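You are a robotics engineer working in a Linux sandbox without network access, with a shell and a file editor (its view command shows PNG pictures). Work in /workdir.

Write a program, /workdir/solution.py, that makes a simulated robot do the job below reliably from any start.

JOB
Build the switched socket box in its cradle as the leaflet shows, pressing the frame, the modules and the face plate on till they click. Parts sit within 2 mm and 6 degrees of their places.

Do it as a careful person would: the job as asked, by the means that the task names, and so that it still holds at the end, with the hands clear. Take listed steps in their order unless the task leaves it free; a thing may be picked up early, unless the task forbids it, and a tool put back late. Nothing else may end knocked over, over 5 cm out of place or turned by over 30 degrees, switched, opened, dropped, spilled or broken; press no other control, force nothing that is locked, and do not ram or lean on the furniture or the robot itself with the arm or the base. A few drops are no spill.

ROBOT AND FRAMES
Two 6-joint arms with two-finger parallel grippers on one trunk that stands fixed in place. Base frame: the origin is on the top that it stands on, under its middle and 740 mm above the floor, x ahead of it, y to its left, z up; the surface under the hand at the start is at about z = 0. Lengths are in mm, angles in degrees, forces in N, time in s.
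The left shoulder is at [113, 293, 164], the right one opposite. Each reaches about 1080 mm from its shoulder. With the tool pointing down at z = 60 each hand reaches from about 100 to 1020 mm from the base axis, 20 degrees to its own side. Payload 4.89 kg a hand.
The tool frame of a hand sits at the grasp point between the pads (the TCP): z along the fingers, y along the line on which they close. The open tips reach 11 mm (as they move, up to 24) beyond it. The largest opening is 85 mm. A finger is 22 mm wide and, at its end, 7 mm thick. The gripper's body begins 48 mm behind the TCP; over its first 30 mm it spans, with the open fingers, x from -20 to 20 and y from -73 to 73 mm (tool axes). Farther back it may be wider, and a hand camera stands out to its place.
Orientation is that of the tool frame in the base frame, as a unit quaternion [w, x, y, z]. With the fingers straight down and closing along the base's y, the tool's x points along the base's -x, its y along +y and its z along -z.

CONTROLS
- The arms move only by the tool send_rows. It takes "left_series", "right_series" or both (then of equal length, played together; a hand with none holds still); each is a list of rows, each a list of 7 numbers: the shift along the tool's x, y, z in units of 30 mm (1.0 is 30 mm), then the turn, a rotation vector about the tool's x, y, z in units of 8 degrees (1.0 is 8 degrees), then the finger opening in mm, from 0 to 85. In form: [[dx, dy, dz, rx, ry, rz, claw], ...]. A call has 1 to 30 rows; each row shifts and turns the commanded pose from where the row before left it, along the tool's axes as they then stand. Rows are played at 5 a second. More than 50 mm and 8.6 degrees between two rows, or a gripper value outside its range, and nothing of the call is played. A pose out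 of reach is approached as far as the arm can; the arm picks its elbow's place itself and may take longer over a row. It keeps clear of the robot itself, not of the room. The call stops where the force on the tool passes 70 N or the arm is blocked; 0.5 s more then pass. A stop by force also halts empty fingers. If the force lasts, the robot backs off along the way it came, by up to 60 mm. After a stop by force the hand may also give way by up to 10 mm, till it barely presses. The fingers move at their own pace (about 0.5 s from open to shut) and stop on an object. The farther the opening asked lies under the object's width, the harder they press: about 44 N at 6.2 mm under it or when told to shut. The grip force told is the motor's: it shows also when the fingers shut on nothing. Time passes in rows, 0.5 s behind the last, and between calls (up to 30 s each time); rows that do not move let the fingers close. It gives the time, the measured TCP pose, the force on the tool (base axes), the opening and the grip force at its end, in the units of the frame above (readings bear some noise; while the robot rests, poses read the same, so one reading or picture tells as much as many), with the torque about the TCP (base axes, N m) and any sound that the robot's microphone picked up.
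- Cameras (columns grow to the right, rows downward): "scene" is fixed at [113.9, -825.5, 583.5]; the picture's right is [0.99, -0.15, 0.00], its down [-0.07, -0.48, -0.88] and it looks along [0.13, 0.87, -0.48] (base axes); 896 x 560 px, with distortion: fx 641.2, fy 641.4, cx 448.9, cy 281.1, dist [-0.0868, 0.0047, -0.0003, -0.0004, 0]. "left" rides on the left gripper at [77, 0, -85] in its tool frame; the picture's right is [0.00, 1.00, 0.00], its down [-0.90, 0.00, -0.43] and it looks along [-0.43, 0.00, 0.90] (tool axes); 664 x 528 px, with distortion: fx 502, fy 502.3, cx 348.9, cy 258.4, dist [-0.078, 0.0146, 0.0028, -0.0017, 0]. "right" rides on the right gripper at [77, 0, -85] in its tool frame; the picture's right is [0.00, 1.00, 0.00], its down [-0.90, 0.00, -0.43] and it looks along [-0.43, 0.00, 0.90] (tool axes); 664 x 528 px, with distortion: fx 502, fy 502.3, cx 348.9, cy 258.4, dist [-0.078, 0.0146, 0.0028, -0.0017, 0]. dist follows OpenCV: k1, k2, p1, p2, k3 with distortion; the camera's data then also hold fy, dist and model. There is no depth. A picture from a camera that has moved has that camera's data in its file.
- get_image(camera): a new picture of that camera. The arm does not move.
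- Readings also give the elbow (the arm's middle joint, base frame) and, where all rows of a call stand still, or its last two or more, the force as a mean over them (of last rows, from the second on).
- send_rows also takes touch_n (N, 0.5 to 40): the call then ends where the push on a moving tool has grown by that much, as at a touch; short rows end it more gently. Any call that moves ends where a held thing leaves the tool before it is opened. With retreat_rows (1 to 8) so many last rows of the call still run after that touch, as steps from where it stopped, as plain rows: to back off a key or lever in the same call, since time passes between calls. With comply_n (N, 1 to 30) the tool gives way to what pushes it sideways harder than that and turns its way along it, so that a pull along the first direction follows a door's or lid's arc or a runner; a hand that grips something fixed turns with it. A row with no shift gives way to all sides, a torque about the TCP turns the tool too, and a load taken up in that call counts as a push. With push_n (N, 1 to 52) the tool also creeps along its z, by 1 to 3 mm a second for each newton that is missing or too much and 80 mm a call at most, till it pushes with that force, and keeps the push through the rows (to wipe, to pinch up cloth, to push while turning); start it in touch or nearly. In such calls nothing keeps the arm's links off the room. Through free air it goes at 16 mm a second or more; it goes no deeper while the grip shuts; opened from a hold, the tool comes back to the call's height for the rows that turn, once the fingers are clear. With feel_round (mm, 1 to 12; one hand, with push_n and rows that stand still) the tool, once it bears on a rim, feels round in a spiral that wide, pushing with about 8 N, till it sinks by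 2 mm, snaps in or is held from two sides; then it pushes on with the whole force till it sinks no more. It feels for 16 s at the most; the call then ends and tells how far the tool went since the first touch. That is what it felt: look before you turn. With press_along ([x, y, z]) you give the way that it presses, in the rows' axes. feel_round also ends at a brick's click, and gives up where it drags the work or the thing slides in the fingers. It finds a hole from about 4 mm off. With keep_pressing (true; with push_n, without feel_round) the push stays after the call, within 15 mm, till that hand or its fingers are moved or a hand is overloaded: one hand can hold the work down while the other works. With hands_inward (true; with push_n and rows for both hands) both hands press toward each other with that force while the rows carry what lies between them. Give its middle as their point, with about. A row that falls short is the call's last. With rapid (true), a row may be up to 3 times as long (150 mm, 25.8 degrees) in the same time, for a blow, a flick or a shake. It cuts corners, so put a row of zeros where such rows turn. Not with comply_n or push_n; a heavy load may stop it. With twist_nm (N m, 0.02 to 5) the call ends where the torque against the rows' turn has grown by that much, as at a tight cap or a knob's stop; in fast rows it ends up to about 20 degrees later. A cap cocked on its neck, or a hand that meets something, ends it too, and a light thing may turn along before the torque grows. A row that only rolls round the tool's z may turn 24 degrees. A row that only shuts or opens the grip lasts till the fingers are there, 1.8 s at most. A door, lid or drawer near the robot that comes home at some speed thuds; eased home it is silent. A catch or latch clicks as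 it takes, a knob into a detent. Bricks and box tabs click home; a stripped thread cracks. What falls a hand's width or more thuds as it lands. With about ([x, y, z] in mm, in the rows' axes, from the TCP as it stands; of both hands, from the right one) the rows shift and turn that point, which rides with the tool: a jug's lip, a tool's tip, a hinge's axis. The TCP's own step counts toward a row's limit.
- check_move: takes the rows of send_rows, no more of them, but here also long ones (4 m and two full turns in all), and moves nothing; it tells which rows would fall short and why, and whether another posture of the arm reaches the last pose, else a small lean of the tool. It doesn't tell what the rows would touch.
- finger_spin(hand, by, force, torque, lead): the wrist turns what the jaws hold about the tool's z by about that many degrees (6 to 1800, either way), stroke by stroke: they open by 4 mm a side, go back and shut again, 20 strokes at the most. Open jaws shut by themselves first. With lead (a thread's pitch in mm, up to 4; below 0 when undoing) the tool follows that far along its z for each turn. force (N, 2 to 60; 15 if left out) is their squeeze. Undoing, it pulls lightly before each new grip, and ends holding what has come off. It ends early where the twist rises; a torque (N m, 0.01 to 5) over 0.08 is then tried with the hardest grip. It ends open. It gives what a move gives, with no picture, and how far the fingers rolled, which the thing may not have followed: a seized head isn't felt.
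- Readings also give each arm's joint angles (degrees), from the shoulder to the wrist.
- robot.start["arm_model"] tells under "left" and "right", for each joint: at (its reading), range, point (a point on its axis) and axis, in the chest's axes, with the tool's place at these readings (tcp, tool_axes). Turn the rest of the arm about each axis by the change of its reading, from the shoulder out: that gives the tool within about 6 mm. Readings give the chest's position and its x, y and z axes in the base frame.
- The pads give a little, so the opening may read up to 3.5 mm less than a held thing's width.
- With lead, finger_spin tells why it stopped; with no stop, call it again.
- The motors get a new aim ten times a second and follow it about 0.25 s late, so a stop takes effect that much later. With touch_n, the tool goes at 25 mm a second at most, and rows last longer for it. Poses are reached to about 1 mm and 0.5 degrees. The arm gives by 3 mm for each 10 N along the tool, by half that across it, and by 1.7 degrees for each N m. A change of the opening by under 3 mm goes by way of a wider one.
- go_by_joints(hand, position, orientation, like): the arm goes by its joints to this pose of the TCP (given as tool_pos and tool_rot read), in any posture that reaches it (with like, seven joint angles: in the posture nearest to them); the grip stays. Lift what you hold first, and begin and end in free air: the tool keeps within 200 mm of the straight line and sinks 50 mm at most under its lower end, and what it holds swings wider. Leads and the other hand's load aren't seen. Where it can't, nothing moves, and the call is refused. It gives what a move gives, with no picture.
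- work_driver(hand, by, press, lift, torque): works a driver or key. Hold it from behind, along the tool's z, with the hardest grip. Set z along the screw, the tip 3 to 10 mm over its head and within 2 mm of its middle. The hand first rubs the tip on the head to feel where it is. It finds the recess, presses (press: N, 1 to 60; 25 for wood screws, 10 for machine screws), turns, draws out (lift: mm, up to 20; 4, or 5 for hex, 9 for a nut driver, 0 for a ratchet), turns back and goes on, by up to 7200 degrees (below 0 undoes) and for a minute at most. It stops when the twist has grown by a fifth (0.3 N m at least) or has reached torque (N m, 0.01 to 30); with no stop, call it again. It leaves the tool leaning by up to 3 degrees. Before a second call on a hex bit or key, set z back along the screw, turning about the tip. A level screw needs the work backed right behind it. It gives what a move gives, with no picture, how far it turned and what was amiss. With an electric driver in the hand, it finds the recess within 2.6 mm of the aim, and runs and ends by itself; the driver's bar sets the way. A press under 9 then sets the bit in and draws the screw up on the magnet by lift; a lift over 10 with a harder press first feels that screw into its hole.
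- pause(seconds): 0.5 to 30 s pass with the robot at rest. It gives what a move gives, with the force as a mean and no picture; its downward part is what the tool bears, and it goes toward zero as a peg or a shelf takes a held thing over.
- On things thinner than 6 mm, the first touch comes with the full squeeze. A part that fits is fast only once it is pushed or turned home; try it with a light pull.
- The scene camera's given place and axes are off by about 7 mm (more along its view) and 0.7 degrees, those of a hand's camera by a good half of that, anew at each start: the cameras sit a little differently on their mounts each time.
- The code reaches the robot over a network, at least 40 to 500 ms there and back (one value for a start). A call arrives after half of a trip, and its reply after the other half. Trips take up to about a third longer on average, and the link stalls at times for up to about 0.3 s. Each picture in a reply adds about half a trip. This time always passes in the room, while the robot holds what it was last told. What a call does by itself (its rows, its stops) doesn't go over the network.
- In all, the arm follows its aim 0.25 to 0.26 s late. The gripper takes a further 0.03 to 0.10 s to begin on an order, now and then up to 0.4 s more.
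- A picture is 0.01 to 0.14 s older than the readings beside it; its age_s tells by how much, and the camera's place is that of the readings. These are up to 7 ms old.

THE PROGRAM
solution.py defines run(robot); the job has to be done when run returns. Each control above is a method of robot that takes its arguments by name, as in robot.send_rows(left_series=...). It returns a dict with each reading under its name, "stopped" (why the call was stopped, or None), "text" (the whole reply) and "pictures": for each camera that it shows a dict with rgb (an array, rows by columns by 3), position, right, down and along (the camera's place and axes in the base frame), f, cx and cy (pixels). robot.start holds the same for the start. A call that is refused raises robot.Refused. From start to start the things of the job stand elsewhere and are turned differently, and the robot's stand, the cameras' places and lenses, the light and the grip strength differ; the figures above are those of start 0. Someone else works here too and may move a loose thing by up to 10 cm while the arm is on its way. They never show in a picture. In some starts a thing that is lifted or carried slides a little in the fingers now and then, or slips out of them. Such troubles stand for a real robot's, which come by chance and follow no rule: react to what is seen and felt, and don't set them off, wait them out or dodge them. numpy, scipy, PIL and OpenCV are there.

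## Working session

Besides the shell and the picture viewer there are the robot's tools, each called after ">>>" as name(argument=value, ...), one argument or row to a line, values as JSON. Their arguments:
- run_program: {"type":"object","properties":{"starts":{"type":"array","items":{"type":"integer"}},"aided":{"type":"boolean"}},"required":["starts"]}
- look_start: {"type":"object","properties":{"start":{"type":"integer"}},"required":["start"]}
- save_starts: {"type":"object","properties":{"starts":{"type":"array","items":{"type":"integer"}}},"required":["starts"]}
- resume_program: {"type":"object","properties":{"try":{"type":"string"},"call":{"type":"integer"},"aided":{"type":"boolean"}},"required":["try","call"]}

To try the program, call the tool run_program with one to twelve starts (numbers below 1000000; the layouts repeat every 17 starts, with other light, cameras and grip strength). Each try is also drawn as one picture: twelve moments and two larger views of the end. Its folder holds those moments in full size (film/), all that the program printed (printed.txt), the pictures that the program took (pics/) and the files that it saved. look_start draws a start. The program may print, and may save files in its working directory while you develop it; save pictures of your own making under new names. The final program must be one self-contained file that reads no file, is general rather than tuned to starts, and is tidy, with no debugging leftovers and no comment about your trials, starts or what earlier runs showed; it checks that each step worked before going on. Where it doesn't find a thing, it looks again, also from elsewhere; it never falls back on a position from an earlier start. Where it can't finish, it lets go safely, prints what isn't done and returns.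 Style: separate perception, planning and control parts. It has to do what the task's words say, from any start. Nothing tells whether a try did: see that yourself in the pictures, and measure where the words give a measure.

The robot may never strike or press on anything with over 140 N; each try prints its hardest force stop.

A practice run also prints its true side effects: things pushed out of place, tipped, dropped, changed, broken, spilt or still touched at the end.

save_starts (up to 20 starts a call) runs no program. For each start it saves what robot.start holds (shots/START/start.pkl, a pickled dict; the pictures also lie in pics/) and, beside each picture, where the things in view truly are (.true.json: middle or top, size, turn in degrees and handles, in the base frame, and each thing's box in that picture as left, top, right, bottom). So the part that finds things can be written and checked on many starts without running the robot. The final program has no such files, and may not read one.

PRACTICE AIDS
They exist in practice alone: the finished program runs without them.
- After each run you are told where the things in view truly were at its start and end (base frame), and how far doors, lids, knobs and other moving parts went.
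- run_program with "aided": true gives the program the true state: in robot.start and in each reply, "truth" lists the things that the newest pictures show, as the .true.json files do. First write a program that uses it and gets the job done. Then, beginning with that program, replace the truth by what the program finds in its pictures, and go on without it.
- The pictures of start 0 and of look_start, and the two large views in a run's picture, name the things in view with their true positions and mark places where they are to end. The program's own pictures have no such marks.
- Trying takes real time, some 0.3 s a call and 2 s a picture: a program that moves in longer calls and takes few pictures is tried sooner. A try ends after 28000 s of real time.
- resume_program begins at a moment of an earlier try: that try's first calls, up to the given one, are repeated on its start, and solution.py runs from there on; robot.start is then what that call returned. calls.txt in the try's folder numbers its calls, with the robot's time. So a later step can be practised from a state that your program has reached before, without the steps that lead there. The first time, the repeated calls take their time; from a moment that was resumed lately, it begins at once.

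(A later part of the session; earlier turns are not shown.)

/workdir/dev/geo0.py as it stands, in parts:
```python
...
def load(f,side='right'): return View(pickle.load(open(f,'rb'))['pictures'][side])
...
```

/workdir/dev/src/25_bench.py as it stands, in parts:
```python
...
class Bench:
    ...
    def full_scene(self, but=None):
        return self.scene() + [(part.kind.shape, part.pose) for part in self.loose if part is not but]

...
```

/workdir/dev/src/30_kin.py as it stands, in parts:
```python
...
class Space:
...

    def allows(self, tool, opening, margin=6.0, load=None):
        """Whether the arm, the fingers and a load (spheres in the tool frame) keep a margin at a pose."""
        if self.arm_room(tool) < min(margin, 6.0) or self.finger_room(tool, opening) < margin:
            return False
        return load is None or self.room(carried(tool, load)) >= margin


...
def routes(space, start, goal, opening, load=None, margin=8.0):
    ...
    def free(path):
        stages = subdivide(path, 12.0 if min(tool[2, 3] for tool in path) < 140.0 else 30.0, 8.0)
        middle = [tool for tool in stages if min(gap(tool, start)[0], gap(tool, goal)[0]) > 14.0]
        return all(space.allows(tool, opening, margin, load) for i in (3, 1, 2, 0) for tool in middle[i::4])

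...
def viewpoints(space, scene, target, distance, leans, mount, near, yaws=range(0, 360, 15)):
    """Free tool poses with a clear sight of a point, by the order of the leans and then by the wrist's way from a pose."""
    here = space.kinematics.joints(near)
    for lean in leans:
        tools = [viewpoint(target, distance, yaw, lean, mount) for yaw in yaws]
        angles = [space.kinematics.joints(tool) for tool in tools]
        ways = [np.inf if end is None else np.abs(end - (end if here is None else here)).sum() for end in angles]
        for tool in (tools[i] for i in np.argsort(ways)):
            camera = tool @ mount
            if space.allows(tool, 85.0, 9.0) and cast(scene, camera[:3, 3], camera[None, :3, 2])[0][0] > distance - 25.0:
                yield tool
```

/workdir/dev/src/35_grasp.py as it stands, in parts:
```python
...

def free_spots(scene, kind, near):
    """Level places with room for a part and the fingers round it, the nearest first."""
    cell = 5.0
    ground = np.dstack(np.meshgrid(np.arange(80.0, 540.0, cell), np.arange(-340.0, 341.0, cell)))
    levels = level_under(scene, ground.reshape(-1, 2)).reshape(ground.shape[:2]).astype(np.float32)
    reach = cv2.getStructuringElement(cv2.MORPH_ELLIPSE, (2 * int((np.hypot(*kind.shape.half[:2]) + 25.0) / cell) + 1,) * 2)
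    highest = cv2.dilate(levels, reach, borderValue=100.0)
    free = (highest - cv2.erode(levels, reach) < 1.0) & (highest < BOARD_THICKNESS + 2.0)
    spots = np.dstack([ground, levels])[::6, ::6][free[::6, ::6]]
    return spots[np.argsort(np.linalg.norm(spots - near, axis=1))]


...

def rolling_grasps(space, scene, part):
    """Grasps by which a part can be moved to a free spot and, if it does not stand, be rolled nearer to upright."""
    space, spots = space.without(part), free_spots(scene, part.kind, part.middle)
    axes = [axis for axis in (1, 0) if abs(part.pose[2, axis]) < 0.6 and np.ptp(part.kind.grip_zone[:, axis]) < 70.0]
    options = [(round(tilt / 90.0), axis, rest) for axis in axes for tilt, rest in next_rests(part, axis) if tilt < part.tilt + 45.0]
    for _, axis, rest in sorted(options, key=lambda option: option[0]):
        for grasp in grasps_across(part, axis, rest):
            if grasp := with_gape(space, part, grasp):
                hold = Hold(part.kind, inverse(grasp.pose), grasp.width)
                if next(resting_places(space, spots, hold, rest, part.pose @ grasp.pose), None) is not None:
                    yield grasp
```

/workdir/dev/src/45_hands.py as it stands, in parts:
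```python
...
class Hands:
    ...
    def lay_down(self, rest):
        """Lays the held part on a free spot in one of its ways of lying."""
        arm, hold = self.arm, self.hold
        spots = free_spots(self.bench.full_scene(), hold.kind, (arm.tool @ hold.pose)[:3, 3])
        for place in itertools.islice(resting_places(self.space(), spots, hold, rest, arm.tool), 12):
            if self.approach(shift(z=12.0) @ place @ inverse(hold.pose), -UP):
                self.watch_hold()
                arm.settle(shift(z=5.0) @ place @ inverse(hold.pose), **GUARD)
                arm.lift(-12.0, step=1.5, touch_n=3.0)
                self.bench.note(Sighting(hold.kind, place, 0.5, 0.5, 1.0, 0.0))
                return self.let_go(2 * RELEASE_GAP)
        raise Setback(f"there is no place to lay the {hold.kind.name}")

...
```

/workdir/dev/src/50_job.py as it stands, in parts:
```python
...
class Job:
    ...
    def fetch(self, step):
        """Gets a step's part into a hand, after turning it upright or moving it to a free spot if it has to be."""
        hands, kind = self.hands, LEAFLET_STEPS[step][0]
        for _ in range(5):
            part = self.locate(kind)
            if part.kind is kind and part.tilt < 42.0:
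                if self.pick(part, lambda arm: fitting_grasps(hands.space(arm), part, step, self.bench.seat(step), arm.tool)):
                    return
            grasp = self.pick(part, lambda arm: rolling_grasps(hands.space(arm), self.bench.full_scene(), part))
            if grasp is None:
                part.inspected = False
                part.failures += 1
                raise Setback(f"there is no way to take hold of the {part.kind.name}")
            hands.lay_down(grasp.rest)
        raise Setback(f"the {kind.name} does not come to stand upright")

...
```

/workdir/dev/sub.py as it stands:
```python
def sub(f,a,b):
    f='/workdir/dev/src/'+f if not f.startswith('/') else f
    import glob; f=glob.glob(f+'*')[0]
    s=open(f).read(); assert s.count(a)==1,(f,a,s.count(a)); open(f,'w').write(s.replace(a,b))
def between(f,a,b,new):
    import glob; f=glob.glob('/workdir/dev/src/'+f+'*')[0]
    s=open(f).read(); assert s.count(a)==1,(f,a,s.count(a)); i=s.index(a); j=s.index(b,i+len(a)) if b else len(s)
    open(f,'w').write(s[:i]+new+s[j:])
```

```bash
cd /workdir/dev; python3 - <<'E'
from sub import *
sub('30','def allows(self, tool, opening, margin=6.0, load=None):','def allows(self, tool, opening, load=None, margin=6.0):')
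sub('30','space.allows(tool, opening, margin, load)','space.allows(tool, opening, load, margin)')
sub('30','space.allows(tool, 85.0, 9.0)','space.allows(tool, 85.0, margin=9.0)')
between('35','def free_spots','    levels =','''def free_spots(bench, kind, near):
    """Level places round the box with room for a part and the fingers, the nearest first."""
    cell, scene = 5.0, bench.full_scene()
    ground = np.dstack(np.meshgrid(np.arange(-190.0, 220.0, cell), np.arange(-340.0, 341.0, cell))) + bench.shell[:2, 3]
''')
sub('35','def rolling_grasps(space, scene, part):','def rolling_grasps(space, bench, part):')
sub('35','free_spots(scene, part.kind','free_spots(bench, part.kind')
sub('45','free_spots(self.bench.full_scene(),','free_spots(self.bench,')
sub('50','self.bench.full_scene(), part)','self.bench, part)')
E
python3 build.py
cat > v15.py <<'E'
# planning dry run on the saved starts' truth
from lib import *
import json
for s in map(int,sys.argv[1:]):
    d=pickle.load(open(f'../shots/{s}/start.pkl','rb')); T={}
    for f in glob.glob(f'../shots/{s}/pics/*.true.json'):
        j=json.load(open(f)); j=j if isinstance(j,list) else j.get('things',j)
        for t in j: T[t['name'],tuple(t.get('centre',t.get('middle',())))]=t
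    print(list(T.values())[0]); break
E
python3 v15.py 0
```

```text
2015 lines
{'name': 'green terminal block', 'centre': [108.0, 264.0, 8.0], 'size': [34.0, 14.0, 15.0], 'yaw': -95.0, 'tilt': 0, 'foot_top_z': [0.0, 15.0]}
```

>>> run_program(
  starts=[2],
  aided=true,
)

```text
start 2: the program ran to its end; ended at 1347 s after 1053 calls; force stops 0; side effects: none; picture: runs/012_start2/film.png
truly, at the start (base frame, mm): green terminal block middle [365.0, 289.0, 8.0], turned 4.0 degrees; black cord entry middle [368.0, -154.0, 18.0], turned -170.0 degrees; black cord entry middle [189.0, 169.0, 9.0], turned -126.0 degrees; grey mounting frame middle [355.0, 165.0, 23.0], turned -90.0 degrees; outlet module middle [141.0, -261.0, 14.0], turned 39.0 degrees; red switch module middle [263.0, -399.0, 15.0], turned -63.0 degrees; red switch module middle [195.0, 37.0, 15.0], turned 8.0 degrees; outlet module middle [410.0, -72.0, 23.0], turned 23.0 degrees; face plate middle [355.0, -287.0, 17.0], turned -90.0 degrees; socket leaflet middle [606.0, 36.0, 133.0], turned -86.0 degrees; blue lead plug middle [543.0, -480.0, 8.0], turned 179.0 degrees; blue connector middle [540.0, -520.0, 7.0], turned 180.0 degrees; red connector middle [540.0, 430.0, 7.0], turned -179.0 degrees; socket work board middle [330.0, -25.0, 10.0], turned -90.0 degrees; green lead plug middle [523.0, -560.0, 8.0], turned 180.0 degrees; blue lead middle [387.0, -500.0, 3.0]
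truly, at the end (base frame, mm): black cord entry middle [255.0, 2.0, 30.0], turned -90.0 degrees; black cord entry middle [256.0, -54.0, 30.0], turned 90.0 degrees; grey mounting frame middle [285.0, -26.0, 43.0], turned -90.0 degrees; red switch module middle [285.0, -37.0, 43.0], turned -90.0 degrees; red switch module middle [284.0, -14.0, 43.0], turned 90.0 degrees; outlet module middle [285.0, 4.0, 69.0], turned 93.0 degrees; face plate middle [355.0, -287.0, 17.0], turned -90.0 degrees; yellow lead middle [362.0, 525.0, 3.0]; red lead middle [387.0, 451.0, 3.0]; yellow lead plug middle [514.0, 546.0, 8.0], turned 179.0 degrees; yellow connector middle [520.0, 505.0, 7.0], turned 6.0 degrees; red lead plug middle [543.0, 470.0, 8.0], turned -178.0 degrees; red connector middle [540.0, 430.0, 7.0], turned -179.0 degrees; folded blue t-shirt middle [107.0, -770.0, 31.0], turned -89.0 degrees; folded blue t-shirt middle [110.0, -766.0, 10.0], turned -91.0 degrees
Setback: the terminal block is not in its place.
Setback: the terminal block does not go into its place.
Setback: the terminal block is not in its place.
Setback: the terminal block does not go into its place.
Setback: the terminal block is not in its place.
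Setback: the back shell could not be measured.
Setback: the outlet is not in its place.
Setback: the outlet no longer lies where it was seen.
Setback: the outlet no longer lies where it was seen.
Setback: the outlet no longer lies where it was seen.
Setback: the outlet no longer lies where it was seen.
Setback: the outlet no longer lies where it was seen.
Setback: the outlet no longer lies where it was seen.
Setback: the fingers did not close on the outlet.
Setback: the fingers did not close on the outlet.
Setback: the outlet no longer lies where it was seen.
Setback: the outlet no longer lies where it was seen.
Not fitted: outlet, face plate.
```

```bash
cd /workdir; cut -c1-230 runs/012_start2/log.txt | head -330
```

```text
   5    13  get_bearings
   8    16     sought P[505.  65.   0.] z[0. 0. 1.] h4.5
  11    18     sought P[282.2 -24.4   3.9] z[0. 0. 1.] h-90.0
  11    18   calibrate [P[282.2 -24.4   3.9] z[0. 0. 1.] h-90.0 P[282.2 -24.4   3.9] z[0. 0. 1.] h90.0]
  29    36     cal [V14 V17 V20 V23 V26 V29] P[285.  -25.    8.9] z[-0.  0.  1.] h-90.0 P[ 75.3  -3.5 -92.5] z[-0.4  0.   0.9] h89.9 [76. 87. 81. 75. 83. 77. 62. 74. 63. 49. 65. 63.]
  47    70     sought None
  47    70    leaflet P[505.  65.   0.] z[0. 0. 1.] h4.5 board P[285.  -25.    8.9] z[-0.  0.  1.] h-90.0
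  47    70      <switch [195.  37.  15.] t0 c0.78 e0.96 s1.0>
  47    70      <cord entry [ 368. -154.   18.] t0 c0.55 e0.92 s1.0>
  47    70      <frame [355. 165.  23.] t0 c0.86 e0.81 s1.0>
  47    70      <terminal block [365. 289.   7.] t0 c0.66 e0.68 s1.0>
  47    70      <cord entry [190. 169.   9.] t0 c0.63 e0.98 s1.0>
  47    70      <outlet [ 58.   8. 113.] t83 c0.66 e0.21 s0.6>
  47    70      <outlet [ 141. -261.   14.] t0 c0.83 e0.86 s1.0>
  47    70      <switch [ 263. -399.   15.] t0 c0.76 e0.88 s0.9>
  47    70      <face plate [ 355. -287.   18.] t0 c0.91 e0.94 s1.0>
  47    70      <outlet [410. -71.  23.] t0 c0.82 e0.96 s0.9>
  47    70      <outlet [ 541. -171.   19.] t81 c0.68 e0.37 s0.7>
  47    70  fetch 0
  47    70   inspect <terminal block [365. 289.   7.] t0 c0.66 e0.68 s1.0>
  53    80      examined [V50 V53] <terminal block [365. 289.   8.] t0 c0.75 e0.76 s1.0 I>h3.9 TRUE  err[-0.4 -0.4  0. ] yaw4 tilt0
  53    80   pick <terminal block [365. 289.   8.] t0 c0.75 e0.76 s1.0 I> G(w14 g28 [ 0. -0. 31.])
  66    99      part V66 True <terminal block [365. 289.   8.] t1 c0.70 e0.87 s1.0> h3.7 TRUE  err[-0.  -0.5  0.3] yaw4 tilt0
  76   110      hold V76 q0.87/0.87 in tool [-0.2 -0.  22.9] pitch0.1 h3.8 TRUE  err[0.4 0.  0.9] yaw4 tilt0
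  76   110     picked True right 14.0
  76   110  insert 0
  80   115     hold V80 q0.88/0.82 in tool [-0.2 -0.  22.9] pitch0.1 h-89.9 TRUE  err[-0.5 -0.   0.4] yaw-90 tilt1
  86   121      hold V86 q0.86/0.83 in tool [-0.3 -0.  22.9] pitch0.1 h-89.9 TRUE  err[ 0.4 -0.2  1. ] yaw-90 tilt1
  86   121      shell V86 q0.78 P[285.  -25.3   9.2] z[0. 0. 1.] h-90.0
  87   123     lined (0.0, 0.0) [ 0.2  0.   6.5 -0.  -0.1  0.1]
  88   124      ! stopped in row 5 (right hand): the force on the tool changed by as much as was asked; the  [] [287.0, -25.6, 43.2] [0.4, -0.9, 1.1] 14.0
  89   125      ! stopped in row 2 (right hand): the force on the tool changed by as much as was asked; the  [] [287.0, -25.6, 43.2] [0.4, 0.4, -0.2] 14.0
  89   125   let_go 8.0
  91   128    inserted False
  91   128  secure 0
  97   133     shell V97 q0.26 P[285.  -25.3   9.2] z[0. 0. 1.] h-90.0
  97   133     state 0 [V94 V97] ENTERED <terminal block [286. -25.  25.] t6 c0.38 e0.73 s1.0> <terminal block [286. -25.  25.] t6 c0.38 e0.73 s1.0> [-0.2  0.2  5.2  5.6  0.5  0.5]
  97   133   press 0
 106   146       ! stopped in row 6 (right hand): the force on the tool changed by as much as was asked; the  [] [286.8, -25.3, 56.3] [-0.2, -0.3, 1.3] 0.0
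 107   147     pressed False
 113   151     shell V113 q0.19 P[285.  -25.3   9.2] z[0. 0. 1.] h-90.0
 113   151     state 0 [V110 V113] ENTERED <terminal block [286. -25.  25.] t6 c0.39 e0.73 s1.0> <terminal block [286. -25.  25.] t6 c0.39 e0.73 s1.0> [ 0.   0.2  5.4  5.7 -0.4 -0. ]
 113   151  SETBACK Setback('the terminal block is not in its place')
 113   151  fetch 0
 113   151   inspect <terminal block [290. -23.  19.] t0 c0.35 e0.41 s1.0>
 119   162      examined [V116 V119] <terminal block [287. -25.  25.] t10 c0.31 e0.74 s1.0 I>h89.9 TRUE  err[-0.1 -0.4  0.8] yaw-90 tilt9
 119   162   pick <terminal block [287. -25.  25.] t10 c0.31 e0.74 s1.0 I> G(w14 g21 [ 0. -0. 31.])
 131   183      part V131 True <terminal block [287. -26.  25.] t10 c0.45 e0.82 s1.0> h90.0 TRUE  err[-0.1 -0.5  1. ] yaw-90 tilt9
 140   194      hold V140 q0.75/0.83 in tool [ 0.5  0.1 23.1] pitch0.1 h-89.9 TRUE  err[ 0.1 -0.9 -0. ] yaw-90 tilt10
 140   194     picked True right 14.0
 140   194  insert 0
 152   204     hold V152 q0.75/0.85 in tool [ 0.5  0.1 23.1] pitch0.1 h-90.2 TRUE  err[ 0.5 -0.3  0.3] yaw-91 tilt1
 154   206      hold V154 q0.70/0.74 in tool [ 0.5  0.2 23.1] pitch0.1 h-89.7 TRUE  err[ 0.2 -0.  -0.3] yaw-90 tilt1
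 154   206      shell V154 q0.32 P[285.  -25.3   9.2] z[0. 0. 1.] h-90.0
 154   206     lined (0.0, 0.0) [-0.2  0.2  6.4  0.1  0.   0.3]
 155   208      ! stopped in row 3 (right hand): the force on the tool changed by as much as was asked; the  [] [287.3, -25.7, 48.1] [-0.6, -0.1, 0.8] 14.0
 162   214      hold V162 q0.71/0.76 in tool [ 0.5  0.2 23.1] pitch0.1 h-90.2 TRUE  err[ 0.5 -0.5  0.1] yaw-91 tilt1
 162   214      shell V162 q0.33 P[285.  -25.3   9.2] z[0. 0. 1.] h-90.0
 167   220     lined (0.0, 0.0) [-0.1  0.6  6.5  0.1  0.2  0.1]
 168   221      ! stopped in row 2 (right hand): the force on the tool changed by as much as was asked; the  [] [287.4, -25.8, 48.2] [-0.3, 0.2, 1.3] 14.0
 175   226      hold V175 q0.72/0.76 in tool [ 0.5  0.2 23.1] pitch0.1 h-89.9 TRUE  err[ 0.4 -0.7 -0.6] yaw-90 tilt1
 175   226      shell V175 q0.35 P[285.  -25.3   9.2] z[0. 0. 1.] h-90.0
 177   229     lined (0.0, 0.9) [-0.3  1.1  6.5 -0.3 -0.   0.1]
 178   230      ! stopped in row 3 (right hand): the force on the tool changed by as much as was asked; the  [] [288.0, -25.2, 48.3] [0.5, 1.1, 0.7] 14.0
 185   236      hold V185 q0.68/0.66 in tool [ 0.5  0.2 23. ] pitch0.1 h-90.4 TRUE  err[-0.1 -0.3 -0.2] yaw-91 tilt0
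 185   236      shell V185 q0.35 P[285.  -25.3   9.2] z[0. 0. 1.] h-90.0
 186   238     lined (0.0, -0.9) [ 0.1 -1.1  6.3  0.1  0.2  0.1]
 187   239      ! stopped in row 3 (right hand): the force on the tool changed by as much as was asked; the  [] [286.2, -25.8, 48.2] [0.2, 0.2, 0.6] 14.0
 190   241      hold V190 q0.74/0.78 in tool [ 0.5  0.2 23. ] pitch0.1 h-89.9 TRUE  err[-0.1 -0.9 -0.1] yaw-90 tilt0
 190   241      shell V190 q0.32 P[285.  -25.3   9.2] z[0. 0. 1.] h-90.0
 190   241     lined (0.9, 0.0) [ 0.7 -0.2  6.5 -0.3 -0.   0.1]
 191   243      ! stopped in row 3 (right hand): the force on the tool changed by as much as was asked; the  [] [286.6, -26.6, 48.2] [0.1, -0.3, 0.9] 14.0
 197   248      hold V197 q0.70/0.73 in tool [ 0.5  0.2 23. ] pitch0.1 h-89.7 TRUE  err[ 0.2 -0.3  0.2] yaw-90 tilt1
 197   248      shell V197 q0.32 P[285.  -25.3   9.2] z[0. 0. 1.] h-90.0
 197   248     lined (-0.9, 0.0) [-1.   0.2  6.8 -0.   0.   0.3]
 198   250      ! stopped in row 3 (right hand): the force on the tool changed by as much as was asked; the  [] [286.2, -25.0, 48.0] [0.3, -1.0, 0.9] 14.0
 202   252      hold V202 q0.73/0.76 in tool [ 0.6  0.2 23. ] pitch0.2 h-90.2 TRUE  err[ 0.6 -0.5  0.5] yaw-91 tilt1
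 202   252      shell V202 q0.35 P[285.  -25.3   9.2] z[0. 0. 1.] h-90.0
 202   252     lined (0.0, 1.7) [ 0.2  1.6  6.1 -0.   0.  -0.2]
 203   254      ! stopped in row 3 (right hand): the force on the tool changed by as much as was asked; the  [] [288.5, -26.0, 48.3] [0.2, 0.5, 1.4] 14.0
 210   260      hold V210 q0.74/0.77 in tool [ 0.6  0.2 23. ] pitch0.2 h-90.2 TRUE  err[ 0.1 -0.4  0.1] yaw-91 tilt1
 210   260      shell V210 q0.19 P[285.  -25.3   9.2] z[0. 0. 1.] h-90.0
 212   263     lined (0.0, -1.7) [ 0.  -2.1  6.5 -0.  -0.   0.2]
 213   264      ! stopped in row 3 (right hand): the force on the tool changed by as much as was asked; the  [] [285.5, -25.6, 48.0] [0.8, 0.1, 0.4] 14.0
 217   267      hold V217 q0.77/0.78 in tool [ 0.5  0.2 23. ] pitch0.2 h-90.1 TRUE  err[ 0.2 -0.8 -0.1] yaw-91 tilt1
 217   267      shell V217 q0.33 P[285.  -25.3   9.2] z[0. 0. 1.] h-90.0
 217   267     lined (1.7, 0.0) [ 1.5  0.2  6.5  0.2  0.1 -0.1]
 218   268      ! stopped in row 3 (right hand): the force on the tool changed by as much as was asked; the  [] [286.7, -27.2, 48.2] [-1.3, 1.2, 0.8] 14.0
 221   272       ! stopped in row 2 (right hand): the force on the tool changed by as much as was asked; the  [] [286.9, -25.0, 49.4] [0.3, -1.4, 0.9] 14.0
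 223   272      hold V223 q0.81/0.82 in tool [ 0.5  0.2 23. ] pitch0.2 h-89.8 TRUE  err[-0.2 -0.7 -0.4] yaw-90 tilt0
 223   272      shell V223 q0.21 P[285.  -25.3   9.2] z[0. 0. 1.] h-90.0
 224   274       ! stopped in row 2 (right hand): the force on the tool changed by as much as was asked; the  [] [286.4, -24.6, 50.4] [0.0, 0.1, 1.0] 14.0
 226   275      hold V226 q0.73/0.73 in tool [ 0.5  0.2 23. ] pitch0.2 h-89.9 TRUE  err[ 0.3 -0.7  0.3] yaw-90 tilt0
 226   275      shell V226 q0.28 P[285.  -25.3   9.2] z[0. 0. 1.] h-90.0
 229   279       ! stopped in row 2 (right hand): the force on the tool changed by as much as was asked; the  [] [286.3, -24.9, 49.6] [-0.6, -1.5, 1.4] 14.0
 231   280      hold V231 q0.79/0.79 in tool [ 0.5  0.2 23. ] pitch0.2 h-90.1 TRUE  err[ 0.2 -0.4 -0.1] yaw-90 tilt0
 231   280      shell V231 q0.27 P[285.  -25.3   9.2] z[0. 0. 1.] h-90.0
 233   283       ! stopped in row 2 (right hand): the force on the tool changed by as much as was asked; the  [] [287.1, -24.5, 50.1] [-0.2, -1.3, 0.8] 14.0
 233   283     lined (-1.7, 0.0) [-1.3  0.3  7.7  0.1 -0.1 -0.3]
 234   284      ! stopped in row 3 (right hand): the force on the tool changed by as much as was asked; the  [] [287.0, -24.6, 50.0] [-0.6, -1.4, 1.7] 14.0
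 235   285  SETBACK Setback('the terminal block does not go into its place')
 236   286  lay_down P[ 0.   0.  -0.2] z[0. 0. 1.] h0.0
 241   291     hold V241 q0.74/0.80 in tool [ 0.5  0.2 23. ] pitch0.2 h-99.8 TRUE  err[-0.  -0.9  0.3] yaw-100 tilt1
 244   295      ! stopped in row 5 (right hand): the force on the tool changed by as much as was asked; the  [] [365.3, -6.3, 39.7] [-0.5, 0.3, 0.3] 14.0
 244   295   let_go 16.0
 246   298  secure 0
 252   302     shell V252 q0.24 P[285.  -25.3   9.2] z[0. 0. 1.] h-90.0
 252   302     state 0 [V249 V252] ASTRAY <terminal block [285. -24.  17.] t1 c-0.87 e0.33 s1.0> <terminal block [285. -24.  17.] t1 c-0.87 e0.33 s1.0> [-1.5 -2.3 -2.2 -1.  -0.4 -0.1]
 252   302  SETBACK Setback('the terminal block is not in its place')
 252   302  fetch 0
 252   302   inspect <terminal block [366.  -5.  16.] t0 c0.74 e0.85 s1.0>
 258   313      examined [V255 V258] <terminal block [365.  -5.  17.] t0 c0.78 e0.84 s1.0 I>h79.8 TRUE  err[ 0.4 -0.1  0.1] yaw-100 tilt0
 258   313   pick <terminal block [365.  -5.  17.] t0 c0.78 e0.84 s1.0 I> G(w14 g28 [ 0. -0. 31.])
 265   329      part V265 True <terminal block [366.  -5.  17.] t0 c0.75 e0.92 s1.0> h79.9 TRUE  err[ 0.6 -0.2  0.3] yaw-100 tilt0
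 272   337      hold V272 q0.83/0.89 in tool [ 0.2  0.1 23. ] pitch0.1 h-99.9 TRUE  err[ 0.1 -0.4  0.2] yaw-100 tilt0
 272   337     picked True right 14.1
 272   337  insert 0
 278   342     hold V278 q0.87/0.87 in tool [ 0.2  0.1 23. ] pitch0.1 h-89.9 TRUE  err[ 0.  -0.6  0.2] yaw-90 tilt1
 282   346      hold V282 q0.83/0.85 in tool [ 0.2  0.2 23. ] pitch0.1 h-89.9 TRUE  err[ 0.5 -0.4 -0.1] yaw-90 tilt0
 282   346      shell V282 q0.35 P[285.  -25.3   9.2] z[0. 0. 1.] h-90.0
 282   346     lined (0.0, 0.0) [ 0.2  0.5  6.5  0.1 -0.2  0.1]
 283   348      ! stopped in row 2 (right hand): the force on the tool changed by as much as was asked; the  [] [287.2, -25.1, 48.6] [0.7, 0.6, 1.1] 14.1
 286   350      hold V286 q0.80/0.80 in tool [ 0.2  0.2 23.1] pitch0.1 h-89.9 TRUE  err[0.4 0.1 0.8] yaw-90 tilt1
 286   350      shell V286 q0.25 P[285.  -25.3   9.2] z[0. 0. 1.] h-90.0
 286   350     lined (0.0, 0.0) [-0.4  0.3  6.5 -0.1  0.3  0.1]
 287   352      ! stopped in row 3 (right hand): the force on the tool changed by as much as was asked; the  [] [287.2, -25.2, 48.8] [-0.8, 0.2, 0.6] 14.1
 290   354      hold V290 q0.86/0.86 in tool [ 0.2  0.2 23.1] pitch0.1 h-89.9 TRUE  err[-0.2 -0.6  0.9] yaw-90 tilt1
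 290   354      shell V290 q0.33 P[285.  -25.3   9.2] z[0. 0. 1.] h-90.0
 290   354     lined (0.0, 0.9) [ 0.3  0.7  6.6 -0.1  0.2  0.1]
 291   355      ! stopped in row 3 (right hand): the force on the tool changed by as much as was asked; the  [] [287.6, -25.8, 49.0] [0.0, 1.3, 1.7] 14.1
 294   357      hold V294 q0.83/0.84 in tool [ 0.2  0.2 23.1] pitch0.1 h-89.9 TRUE  err[ 0.4 -0.4  0.7] yaw-90 tilt0
 294   357      shell V294 q0.33 P[285.  -25.3   9.2] z[0. 0. 1.] h-90.0
 294   357     lined (0.0, -0.9) [ 0.2 -0.6  6.4  0.1 -0.2  0.1]
 295   359      ! stopped in row 3 (right hand): the force on the tool changed by as much as was asked; the  [] [285.9, -25.7, 48.5] [0.7, 0.0, 1.5] 14.1
 300   363      hold V300 q0.84/0.82 in tool [ 0.2  0.2 23.1] pitch0.1 h-89.9 TRUE  err[ 0.4 -0.2  0.8] yaw-90 tilt1
 300   363      shell V300 q0.32 P[285.  -25.3   9.2] z[0. 0. 1.] h-90.0
 300   363     lined (0.9, 0.0) [ 1.   0.3  6.5 -0.1  0.2  0.1]
 301   365      ! stopped in row 2 (right hand): the force on the tool changed by as much as was asked; the  [] [287.0, -26.6, 48.8] [0.0, 0.4, 2.3] 14.1
 308   370      hold V308 q0.81/0.79 in tool [ 0.2  0.2 23.1] pitch0.1 h-90.2 TRUE  err[-0.2 -0.3  0. ] yaw-91 tilt1
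 308   370      shell V308 q0.35 P[285.  -25.3   9.2] z[0. 0. 1.] h-90.0
 308   370     lined (-0.9, 0.0) [-1.  -0.2  6.7  0.1  0.1 -0.2]
 309   372      ! stopped in row 2 (right hand): the force on the tool changed by as much as was asked; the  [] [286.3, -24.8, 48.7] [0.7, -1.2, 1.2] 14.1
 316   378      hold V316 q0.82/0.83 in tool [ 0.2  0.2 23.1] pitch0.1 h-90.5 TRUE  err[0.6 0.3 0.7] yaw-91 tilt1
 316   378      shell V316 q0.32 P[285.  -25.3   9.2] z[0. 0. 1.] h-90.0
 318   380     lined (0.0, 1.7) [-0.6  1.5  6.6  0.1  0.2  0.1]
 319   382      ! stopped in row 3 (right hand): the force on the tool changed by as much as was asked; the  [] [288.5, -25.0, 49.0] [0.7, -0.1, 1.2] 14.1
 322   384      hold V322 q0.82/0.83 in tool [ 0.2  0.2 23.1] pitch0.1 h-89.8 TRUE  err[-0.5 -0.2  0.5] yaw-90 tilt1
 322   384      shell V322 q0.27 P[285.  -25.3   9.2] z[0. 0. 1.] h-90.0
 322   384     lined (0.0, -1.7) [-0.  -1.5  6.2 -0.2 -0.1  0.2]
 323   386      ! stopped in row 3 (right hand): the force on the tool changed by as much as was asked; the  [] [285.4, -25.5, 48.5] [0.0, 0.3, 1.3] 14.1
 328   390      hold V328 q0.83/0.81 in tool [ 0.2  0.2 23.1] pitch0.1 h-90.1 TRUE  err[0.2 0.1 0.2] yaw-91 tilt0
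 328   390      shell V328 q0.30 P[285.  -25.3   9.2] z[0. 0. 1.] h-90.0
 328   390     lined (1.7, 0.0) [ 1.6  0.2  6.9  0.2 -0.2 -0.1]
 329   391      ! stopped in row 3 (right hand): the force on the tool changed by as much as was asked; the  [] [287.0, -27.0, 48.8] [-1.0, 2.2, 1.3] 14.1
 336   397      hold V336 q0.78/0.78 in tool [ 0.2  0.2 23.1] pitch0.1 h-89.8 TRUE  err[ 0.   0.1 -0.2] yaw-90 tilt1
 336   397      shell V336 q0.27 P[285.  -25.3   9.2] z[0. 0. 1.] h-90.0
 337   399     lined (-1.7, 0.0) [-1.8  0.2  6.7  0.1 -0.1 -0.1]
 338   400      ! stopped in row 2 (right hand): the force on the tool changed by as much as was asked; the  [] [287.2, -23.5, 48.8] [0.6, 0.3, 0.6] 14.1
 339   401  SETBACK Setback('the terminal block does not go into its place')
< truncated lines 161-163 >
....1, 0.2] 14.1
 353   415   let_go 16.0
 355   418  secure 0
 361   422     shell V361 q0.23 P[285.  -25.3   9.2] z[0. 0. 1.] h-90.0
 361   422     state 0 [V358 V361] ASTRAY <terminal block [285. -23.  17.] t1 c-0.85 e0.32 s1.0> <terminal block [285. -23.  17.] t1 c-0.85 e0.32 s1.0> [-1.9 -1.7 -2.  -0.5 -0.1  0. ]
 361   422  SETBACK Setback('the terminal block is not in its place')
 361   422  fetch 0
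 361   422   inspect <terminal block [365.  -5.  17.] t0 c0.74 e0.86 s1.0>
 367   432      examined [V364 V367] <terminal block [365.  -5.  17.] t0 c0.78 e0.87 s1.0 I>h79.2 TRUE  err[-0.1 -0.1 -0. ] yaw-101 tilt0
 367   432   pick <terminal block [365.  -5.  17.] t0 c0.78 e0.87 s1.0 I> G(w14 g28 [ 0. -0. 31.])
 376   448      part V376 True <terminal block [365.  -5.  17.] t0 c0.75 e0.91 s1.0> h79.3 TRUE  err[-0.1 -0.1  0.2] yaw-101 tilt0
 383   456      hold V383 q0.74/0.79 in tool [-0.4  0.1 23. ] pitch0.0 h-100.3 TRUE  err[0.1 0.1 0.4] yaw-101 tilt0
 383   456     picked True right 13.9
 383   456  insert 0
 389   461     hold V389 q0.83/0.86 in tool [-0.4  0.1 23. ] pitch0.0 h-90.0 TRUE  err[-0.1  0.2  0.4] yaw-90 tilt0
 392   464      hold V392 q0.79/0.79 in tool [-0.4  0.1 23. ] pitch0.0 h-89.9 TRUE  err[ 0.1 -0.1 -0.5] yaw-90 tilt0
 392   464      shell V392 q0.33 P[285.  -25.3   9.2] z[0. 0. 1.] h-90.0
 392   464     lined (0.0, 0.0) [-0.1  0.1  6.2 -0.3 -0.1  0.1]
 393   466      ! stopped in row 3 (right hand): the force on the tool changed by as much as was asked; the  [] [286.7, -24.7, 48.1] [0.0, 1.0, 0.9] 13.9
 395   467      hold V395 q0.83/0.82 in tool [-0.4  0.1 23. ] pitch0.1 h-89.9 TRUE  err[ 0.1 -0.3  0. ] yaw-90 tilt1
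 395   467      shell V395 q0.36 P[285.  -25.3   9.2] z[0. 0. 1.] h-90.0
 395   467     lined (0.0, 0.0) [ 0.   0.1  6.7 -0.3  0.   0.1]
 396   469      ! stopped in row 3 (right hand): the force on the tool changed by as much as was asked; the  [] [287.1, -24.9, 48.2] [-0.1, 0.7, 0.5] 13.9
 403   474      hold V403 q0.81/0.81 in tool [-0.4  0.2 23. ] pitch0.1 h-90.1 TRUE  err[ 0.6 -0.3 -0.3] yaw-90 tilt0
 403   474      shell V403 q0.30 P[285.  -25.3   9.2] z[0. 0. 1.] h-90.0
 403   474     lined (0.0, 0.9) [ 0.1  0.5  6.4 -0.1  0.1 -0.1]
 404   476      ! stopped in row 3 (right hand): the force on the tool changed by as much as was asked; the  [] [287.6, -24.8, 48.3] [1.2, 0.3, 0.4] 13.9
 410   481      hold V410 q0.81/0.82 in tool [-0.4  0.2 23. ] pitch0.1 h-90.1 TRUE  err[-0.2 -0.3  0.2] yaw-90 tilt1
 410   481      shell V410 q0.30 P[285.  -25.3   9.2] z[0. 0. 1.] h-90.0
 410   481     lined (0.0, -0.9) [-0.  -1.2  6.9 -0.1  0.2 -0.1]
 411   483      ! stopped in row 3 (right hand): the force on the tool changed by as much as was asked; the  [] [286.7, -24.1, 48.4] [-0.4, -0.7, 1.1] 13.9
 415   486      hold V415 q0.79/0.77 in tool [-0.4  0.2 23. ] pitch0.1 h-89.9 TRUE  err[-0.5  0.   0. ] yaw-90 tilt0
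 415   486      shell V415 q0.34 P[285.  -25.3   9.2] z[0. 0. 1.] h-90.0
 415   486     lined (0.9, 0.0) [ 0.7  0.4  6.7 -0.1 -0.1  0.1]
 416   488      ! stopped in row 3 (right hand): the force on the tool changed by as much as was asked; the  [] [286.8, -26.0, 48.5] [0.9, 3.2, 0.2] 13.9
 419   490      hold V419 q0.79/0.78 in tool [-0.4  0.2 23. ] pitch0.2 h-90.2 TRUE  err[-0.1  0.3  0.6] yaw-91 tilt0
 419   490      shell V419 q0.36 P[285.  -25.3   9.2] z[0. 0. 1.] h-90.0
 419   490     lined (-0.9, 0.0) [-0.6 -0.1  6.3 -0.2  0.1 -0.2]
 420   492      ! stopped in row 2 (right hand): the force on the tool changed by as much as was asked; the  [] [286.9, -24.3, 48.4] [0.0, 0.4, 1.3] 13.9
 423   493      hold V423 q0.74/0.78 in tool [-0.3  0.2 23. ] pitch0.2 h-90.2 TRUE  err[ 0.5 -0.2  0.6] yaw-91 tilt0
 423   493      shell V423 q0.33 P[285.  -25.3   9.2] z[0. 0. 1.] h-90.0
 423   493     lined (0.0, 1.7) [-0.1  1.4  6.3 -0.1 -0.  -0.2]
 424   495      ! stopped in row 2 (right hand): the force on the tool changed by as much as was asked; the  [] [288.3, -24.9, 48.6] [-0.2, -0.2, 0.8] 13.9
 431   501      hold V431 q0.77/0.80 in tool [-0.4  0.2 23. ] pitch0.2 h-90.2 TRUE  err[-0.   0.3 -0.2] yaw-91 tilt0
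 431   501      shell V431 q0.81 P[284.5 -25.    9.1] z[0. 0. 1.] h-90.3
 436   506     lined (0.0, -1.7) [-0.4 -2.6  5.7  0.2 -0.   0.1]
 437   508      ! stopped in row 4 (right hand): the force on the tool changed by as much as was asked; the  [] [284.8, -23.8, 44.8] [-0.4, 0.5, 0.7] 13.9
 443   513      hold V443 q0.77/0.76 in tool [-0.4  0.2 23. ] pitch0.2 h-90.5 TRUE  err[ 0.7 -0.6  0.4] yaw-91 tilt0
 443   513      shell V443 q0.83 P[284.1 -25.    9. ] z[-0.  0.  1.] h-90.0
 445   516     lined (1.7, 0.0) [ 2.  -0.1  6.6 -0.   0.1  0. ]
 446   517      ! stopped in row 6 (right hand): the force on the tool changed by as much as was asked; the  [] [285.8, -25.9, 42.9] [0.4, 0.3, 1.3] 13.9
 447   518      ! stopped in row 2 (right hand): the force on the tool changed by as much as was asked; the  [] [285.7, -26.0, 43.0] [0.6, 0.8, -0.2] 13.9
 447   518   let_go 8.0
 449   521    inserted False
 449   521  secure 0
 455   525     shell V455 q0.71 P[283.8 -25.4   9. ] z[-0. -0.  1.] h-90.0
 455   525     state 0 [V452 V455] SEATED <terminal block [285. -26.  20.] t0 c0.42 e0.78 s1.0> <terminal block [285. -26.  20.] t0 c0.42 e0.78 s1.0> [ 0.4 -0.4  0.9 -0.1 -0.2 -0.1]
 455   525  fetch 1
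 455   525   inspect <cord entry [ 367. -154.   17.] t0 c0.70 e0.90 s1.0>
 461   533      examined [V458 V461] <cord entry [ 368. -154.   18.] t0 c0.76 e0.92 s1.0 I>h10.2 TRUE  err[-0.4 -0.1 -0.5] yaw-170 tilt0
 461   533   pick <cord entry [ 368. -154.   18.] t0 c0.76 e0.92 s1.0 I> G(w9 g23 [-0.  0. 33.])
 468   550      part V468 True <cord entry [ 367. -154.   18.] t0 c0.75 e0.87 s1.0> h10.1 TRUE  err[-0.6 -0.2 -0.4] yaw-170 tilt0
 476   559      hold V476 q0.81/0.85 in tool [-0.   0.  24.4] pitch0.0 h-170.0 TRUE  err[-0.3 -0.4 -0.2] yaw-170 tilt0
 476   559     picked True right 8.4
 476   559  insert 1
 480   565     hold V480 q0.56/0.59 in tool [-0.1  0.  24.4] pitch0.0 h-89.9 TRUE  err[ 0.4 -0.1 -0.2] yaw-90 tilt0
 485   570      hold V485 q0.53/0.54 in tool [-0.1 -0.  24.4] pitch0.0 h-89.9 TRUE  err[ 0.3 -0.1 -0.8] yaw-90 tilt0
 485   570      shell V485 q0.72 P[284.  -25.6   9. ] z[0. 0. 1.] h-90.0
 485   570     lined (0.0, 0.0) [-0.5  0.1 21.3 -0.1  0.   0.1]
 486   573      ! stopped in row 13 (right hand): the force on the tool changed by as much as was asked; the [] [254.9, 2.0, 53.9] [0.1, -0.4, 1.6] 8.4
 487   574      ! stopped in row 2 (right hand): the force on the tool changed by as much as was asked; the  [] [254.9, 2.0, 53.9] [0.3, 0.5, 0.2] 8.4
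 487   574   let_go 8.0
 489   577    inserted False
 489   577  secure 1
 495   581     shell V495 q0.73 P[284.  -25.7   9.1] z[-0. -0.  1.] h-90.1
 495   581     state 1 [V492 V495] SEATED <cord entry [255.   2.  30.] t1 c0.69 e0.76 s0.9> <cord entry [255.   2.  30.] t2 c0.69 e0.77 s0.9> [ 0.3 -0.1 -0.2  1.5 -0.2 -0. ]
 495   581  fetch 2
 495   581   inspect <cord entry [190. 169.   9.] t0 c0.63 e0.98 s1.0>
 501   589      examined [V498 V501] <cord entry [189. 169.   8.] t0 c0.75 e0.87 s1.0 I>h53.7 TRUE  err[ 0.4  0.3 -0.5] yaw-126 tilt0
 501   589   pick <cord entry [189. 169.   8.] t0 c0.75 e0.87 s1.0 I> G(w9 g23 [-0.  0. 33.])
 514   607      part V514 True <cord entry [189. 169.   9.] t0 c0.83 e0.82 s1.0> h53.7 TRUE  err[ 0.5  0.2 -0.4] yaw-126 tilt0
 524   618      hold V524 q0.87/0.90 in tool [ 0.1  0.  24.4] pitch0.0 h53.4 TRUE  err[ 0.3  0.1 -0.5] yaw-126 tilt0
 524   618     picked True right 8.5
 524   618  insert 2
 537   633     hold V537 q0.69/0.72 in tool [ 0.1  0.  24.4] pitch0.0 h-89.7 TRUE  err[ 0.1 -0.  -0.5] yaw90 tilt0
 543   639      hold V543 q0.55/0.57 in tool [ 0.1  0.  24.4] pitch0.0 h-90.3 TRUE  err[0.1 0.6 0.1] yaw90 tilt1
 543   639      shell V543 q0.57 P[284.1 -25.8   9.1] z[0. 0. 1.] h-90.1
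 545   642     lined (0.0, 0.0) [ 0.3  0.3 21.4 -0.1 -0.2 -0.2]
 546   644      ! stopped in row 6 (right hand): the force on the tool changed by as much as was asked; the  [] [255.4, -53.6, 69.3] [0.4, 0.8, 0.3] 8.5
 550   647      hold V550 q0.57/0.59 in tool [ 0.1  0.  24.4] pitch0.0 h-90.0 TRUE  err[-0.4 -0.   0.6] yaw90 tilt0
 550   647      shell V550 q0.56 P[284.1 -26.1   9.2] z[-0. -0.  1.] h-90.0
 550   647     lined (0.0, 0.0) [-0.2  0.3 21.5  0.1  0.3 -0.1]
 551   650      ! stopped in row 13 (right hand): the force on the tool changed by as much as was asked; the [] [255.5, -54.1, 54.3] [-0.1, 0.4, 0.6] 8.5
 552   651      ! stopped in row 2 (right hand): the force on the tool changed by as much as was asked; the  [] [255.4, -54.0, 54.3] [-1.1, 0.8, 1.2] 8.5
 552   651   let_go 8.0
 554   654    inserted False
 554   654  secure 2
 560   659     shell V560 q0.69 P[284.  -25.5   9.2] z[-0. -0.  1.] h-89.9
 560   659     state 2 [V557 V560] SEATED <cord entry [256. -54.  30.] t1 c0.69 e0.73 s1.0> <cord entry [256. -54.  30.] t1 c0.69 e0.73 s1.0> [ 0.3  0.5 -0.4  1.2 -0.1  0.2]
 560   659  inner_parts_in_place 3
 566   666     shell V566 q0.69 P[284.2 -25.2   9.1] z[0. 0. 1.] h-90.0
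 566   666     state 0 [V563 V566] SEATED <terminal block [286. -26.  20.] t1 c0.34 e0.86 s1.0> <terminal block [286. -26.  20.] t1 c0.34 e0.86 s1.0> [ 0.8 -0.6  0.4 -0.9 -0.4 -0.2]
 566   666     state 1 [V563 V566] SEATED <cord entry [255.   2.  29.] t1 c0.65 e0.91 s0.9> <cord entry [255.   2.  29.] t1 c0.66 e0.92 s0.9> [ 0.5 -0.4 -0.6  0.6  0.2 -0.2]
 566   666     state 2 [V563 V566] SEATED <cord entry [255. -54.  29.] t1 c0.62 e0.78 s0.9> <cord entry [255. -54.  29.] t1 c0.61 e0.80 s0.9> [ 0.8  0.3 -0.7  0.9 -0.   0.4]
 566   666  fetch 3
 566   666   inspect <frame [355. 165.  23.] t0 c0.86 e0.81 s1.0>
 572   677      examined [V569 V572] <frame [355. 165.  22.] t0 c0.80 e0.83 s1.0 I>h89.9 TRUE  err[-0.4  0.3 -0.8] yaw-90 tilt0
 572   677   pick <frame [355. 165.  22.] t0 c0.80 e0.83 s1.0 I> G(w53 g67 [ 0. -0. 22.])
 576   690      part V576 True <frame [354. 165.  23.] t0 c0.78 e0.82 s1.0> h90.0 TRUE  err[-0.6  0.  -0.5] yaw-90 tilt0
 589   704      hold V589 q0.80/0.81 in tool [ 0.2  0.  18.9] pitch0.2 h-90.1 TRUE  err[-0.1 -0.5  0.1] yaw-90 tilt0
 589   704     picked True right 53.3
 589   704  insert 3
 596   712     hold V596 q0.77/0.77 in tool [ 0.2  0.  18.9] pitch0.2 h-89.7 TRUE  err[ 0.1  0.5 -0. ] yaw-90 tilt0
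 602   718      hold V602 q0.69/0.68 in tool [ 0.2  0.  18.9] pitch0.2 h-90.2 TRUE  err[ 0.3 -0.3  0.4] yaw-90 tilt0
 602   718      shell V602 q0.54 P[283.7 -25.2   9. ] z[0. 0. 1.] h-90.1
 602   718     lined (0.0, 0.0) [ 0.1  0.5 10.   0.   0.1 -0.1]
 603   721      ! stopped in row 8 (right hand): the force on the tool changed by as much as was asked; the  ['heard: snap'] [284.1, -24.9, 61.6] [0.3, 0.2, 1.0] 53.3
 604   723      ! stopped in row 6 (right hand): the force on the tool changed by as much as was asked; the  [] [284.2, -25.1, 61.4] [-1.0, -0.9, 1.4] 53.3
 604   723   let_go 8.0
 605   724    inserted True
 605   724  fetch 4
 605   724   inspect <switch [195.  37.  16.] t0 c0.81 e0.86 s0.9>
 611   729      examined [V608 V611] <switch [195.  37.  15.] t1 c0.84 e0.90 s1.0 I>h8.1 TRUE  err[0.2 0.  0.1] yaw8 tilt0
 611   729   pick <switch [195.  37.  15.] t1 c0.84 e0.90 s1.0 I> G(w40 g54 [ 2. -0. 43.])
 615   735      part V615 True <switch [195.  37.  15.] t1 c0.88 e0.91 s1.0> h8.0 TRUE  err[0.  0.1 0.2] yaw8 tilt0
 623   744      hold V623 q0.93/0.93 in tool [ 2.8  0.  27.2] pitch0.0 h-172.3 TRUE  err[ 0.2 -0.1  0.6] yaw8 tilt0
 623   744     picked True right 39.9
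 623   744  insert 4
 628   751     hold V628 q0.78/0.78 in tool [ 2.8  0.  27.3] pitch0.1 h-90.0 TRUE  err[-0.4 -0.1  0.1] yaw90 tilt1
 634   757      hold V634 q0.79/0.79 in tool [ 2.8  0.  27.3] pitch0.2 h-90.0 TRUE  err[ 0.2 -0.1 -0. ] yaw90 tilt1
 634   757      shell V634 q0.66 P[284.1 -25.1   9.2] z[0. 0. 1.] h-89.8
 635   759     lined (0.0, 0.0) [ 0.4 -0.5 21.2 -0.2 -0.2 -0.2]
 636   762      ! stopped in row 10 (right hand): the force on the tool changed by as much as was asked; the [] [284.5, -11.0, 75.9] [0.5, 0.1, -0.6] 39.9
 637   764      ! stopped in row 10 (right hand): the force on the tool changed by as much as was asked; the ['heard: snap'] [283.9, -11.3, 70.7] [0.0, 0.0, 2.0] 39.9
 637   764   let_go 8.0
 638   766    inserted True
 638   766  fetch 5
 638   766   inspect <switch [ 263. -399.   15.] t0 c0.76 e0.88 s0.9>
 645   777      examined [V642 V645] <switch [ 263. -399.   16.] t0 c0.78 e0.80 s1.0 I>h117.3 TRUE  err[-0.1  0.2  0.5] yaw-63 tilt0
 645   777   pick <switch [ 263. -399.   16.] t0 c0.78 e0.80 s1.0 I> G(w21 g35 [ 0. -4. 38.] rest[0. 0. 1.])
 658   797      part V658 True <switch [ 263. -399.   16.] t0 c0.88 e0.96 s1.0> h117.3 TRUE  err[-0.2  0.2  0.7] yaw-63 tilt0
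 664   804      hold V664 q0.66/0.75 in tool [-1.3 -0.  23.7] pitch15.0 h117.3 TRUE  err[ 0.2 -0.6  0.5] yaw-63 tilt0
 664   804     picked True right 21.3
 664   804   lay_down P[ 0.   0.  -0.2] z[0. 0. 1.] h0.0
 669   811      hold V669 q0.68/0.76 in tool [-1.3 -0.  23.7] pitch15.0 h-179.8 TRUE  err[-0.1 -0.3  0.4] yaw0 tilt1
 674   817       ! stopped in row 5 (right hand): the force on the tool changed by as much as was asked; the  [] [154.6, -180.8, 38.8] [0.5, 0.2, 0.6] 21.3
 674   817    let_go 16.0
 675   818   inspect <switch [ 154. -185.   15.] t0 c0.50 e0.50 s1.0>
 681   824      examined [V678 V681] <switch [ 155. -185.   15.] t0 c0.70 e0.69 s1.0 I>h0.4 TRUE  err[-0.5 -0.4  0.3] yaw0 tilt0
 681   824   pick <switch [ 155. -185.   15.] t0 c0.70 e0.69 s1.0 I> G(w40 g54 [ 6.  0. 44.])
 685   835      part V685 True <switch [ 154. -185.   15.] t0 c0.89 e0.82 s1.0> h0.2 TRUE  err[-0.6 -0.4  0.4] yaw0 tilt0
 691   842      hold V691 q0.88/0.88 in tool [ 1.3  0.  29.9] pitch10.2 h0.3 TRUE  err[0.1 0.3 0.4] yaw0 tilt0
 691   842     picked True right 39.8
 691   842  insert 5
 704   857     hold V704 q0.66/0.67 in tool [ 1.2  0.  29.9] pitch10.1 h-89.7 TRUE  err[-0.2 -0.3  0.4] yaw-90 tilt0
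 706   859      hold V706 q0.75/0.74 in tool [ 1.2  0.  29.9] pitch10.2 h-89.7 TRUE  err[ 0.5 -0.  -0.2] yaw-90 tilt0
 706   859      shell V706 q0.66 P[284.4 -25.2   9.1] z[-0.  0.  1.] h-90.0
 706   859     lined (0.0, 0.0) [-0.2  0.1 21.6  0.2  0.1  0.3]
 707   862      ! stopped in row 10 (right hand): the force on the tool changed by as much as was asked; the [] [284.6, -42.8, 77.7] [-0.3, -0.1, -0.1] 39.8
 708   865      ! stopped in row 10 (right hand): the force on the tool changed by as much as was asked; the ['heard: snap'] [284.6, -42.3, 72.5] [0.8, 1.2, 1.4] 39.8
 708   865   let_go 8.0
 709   866    inserted True
 709   866  fetch 6
 709   866   inspect <outlet [ 141. -261.   14.] t0 c0.95 e0.85 s1.0>
 715   871      examined [V712 V715] <outlet [ 141. -261.   14.] t0 c0.80 e0.77 s1.0 I>h38.5 TRUE  err[-0.2  0.2 -0. ] yaw39 tilt0
 715   871   change_over
 718   883    calibrate [P[284.4 -25.2   9.1] z[-0.  0.  1.] h-90.0]
 725   897  SETBACK Setback('the back shell could not be measured')
 725   897  fetch 6
```

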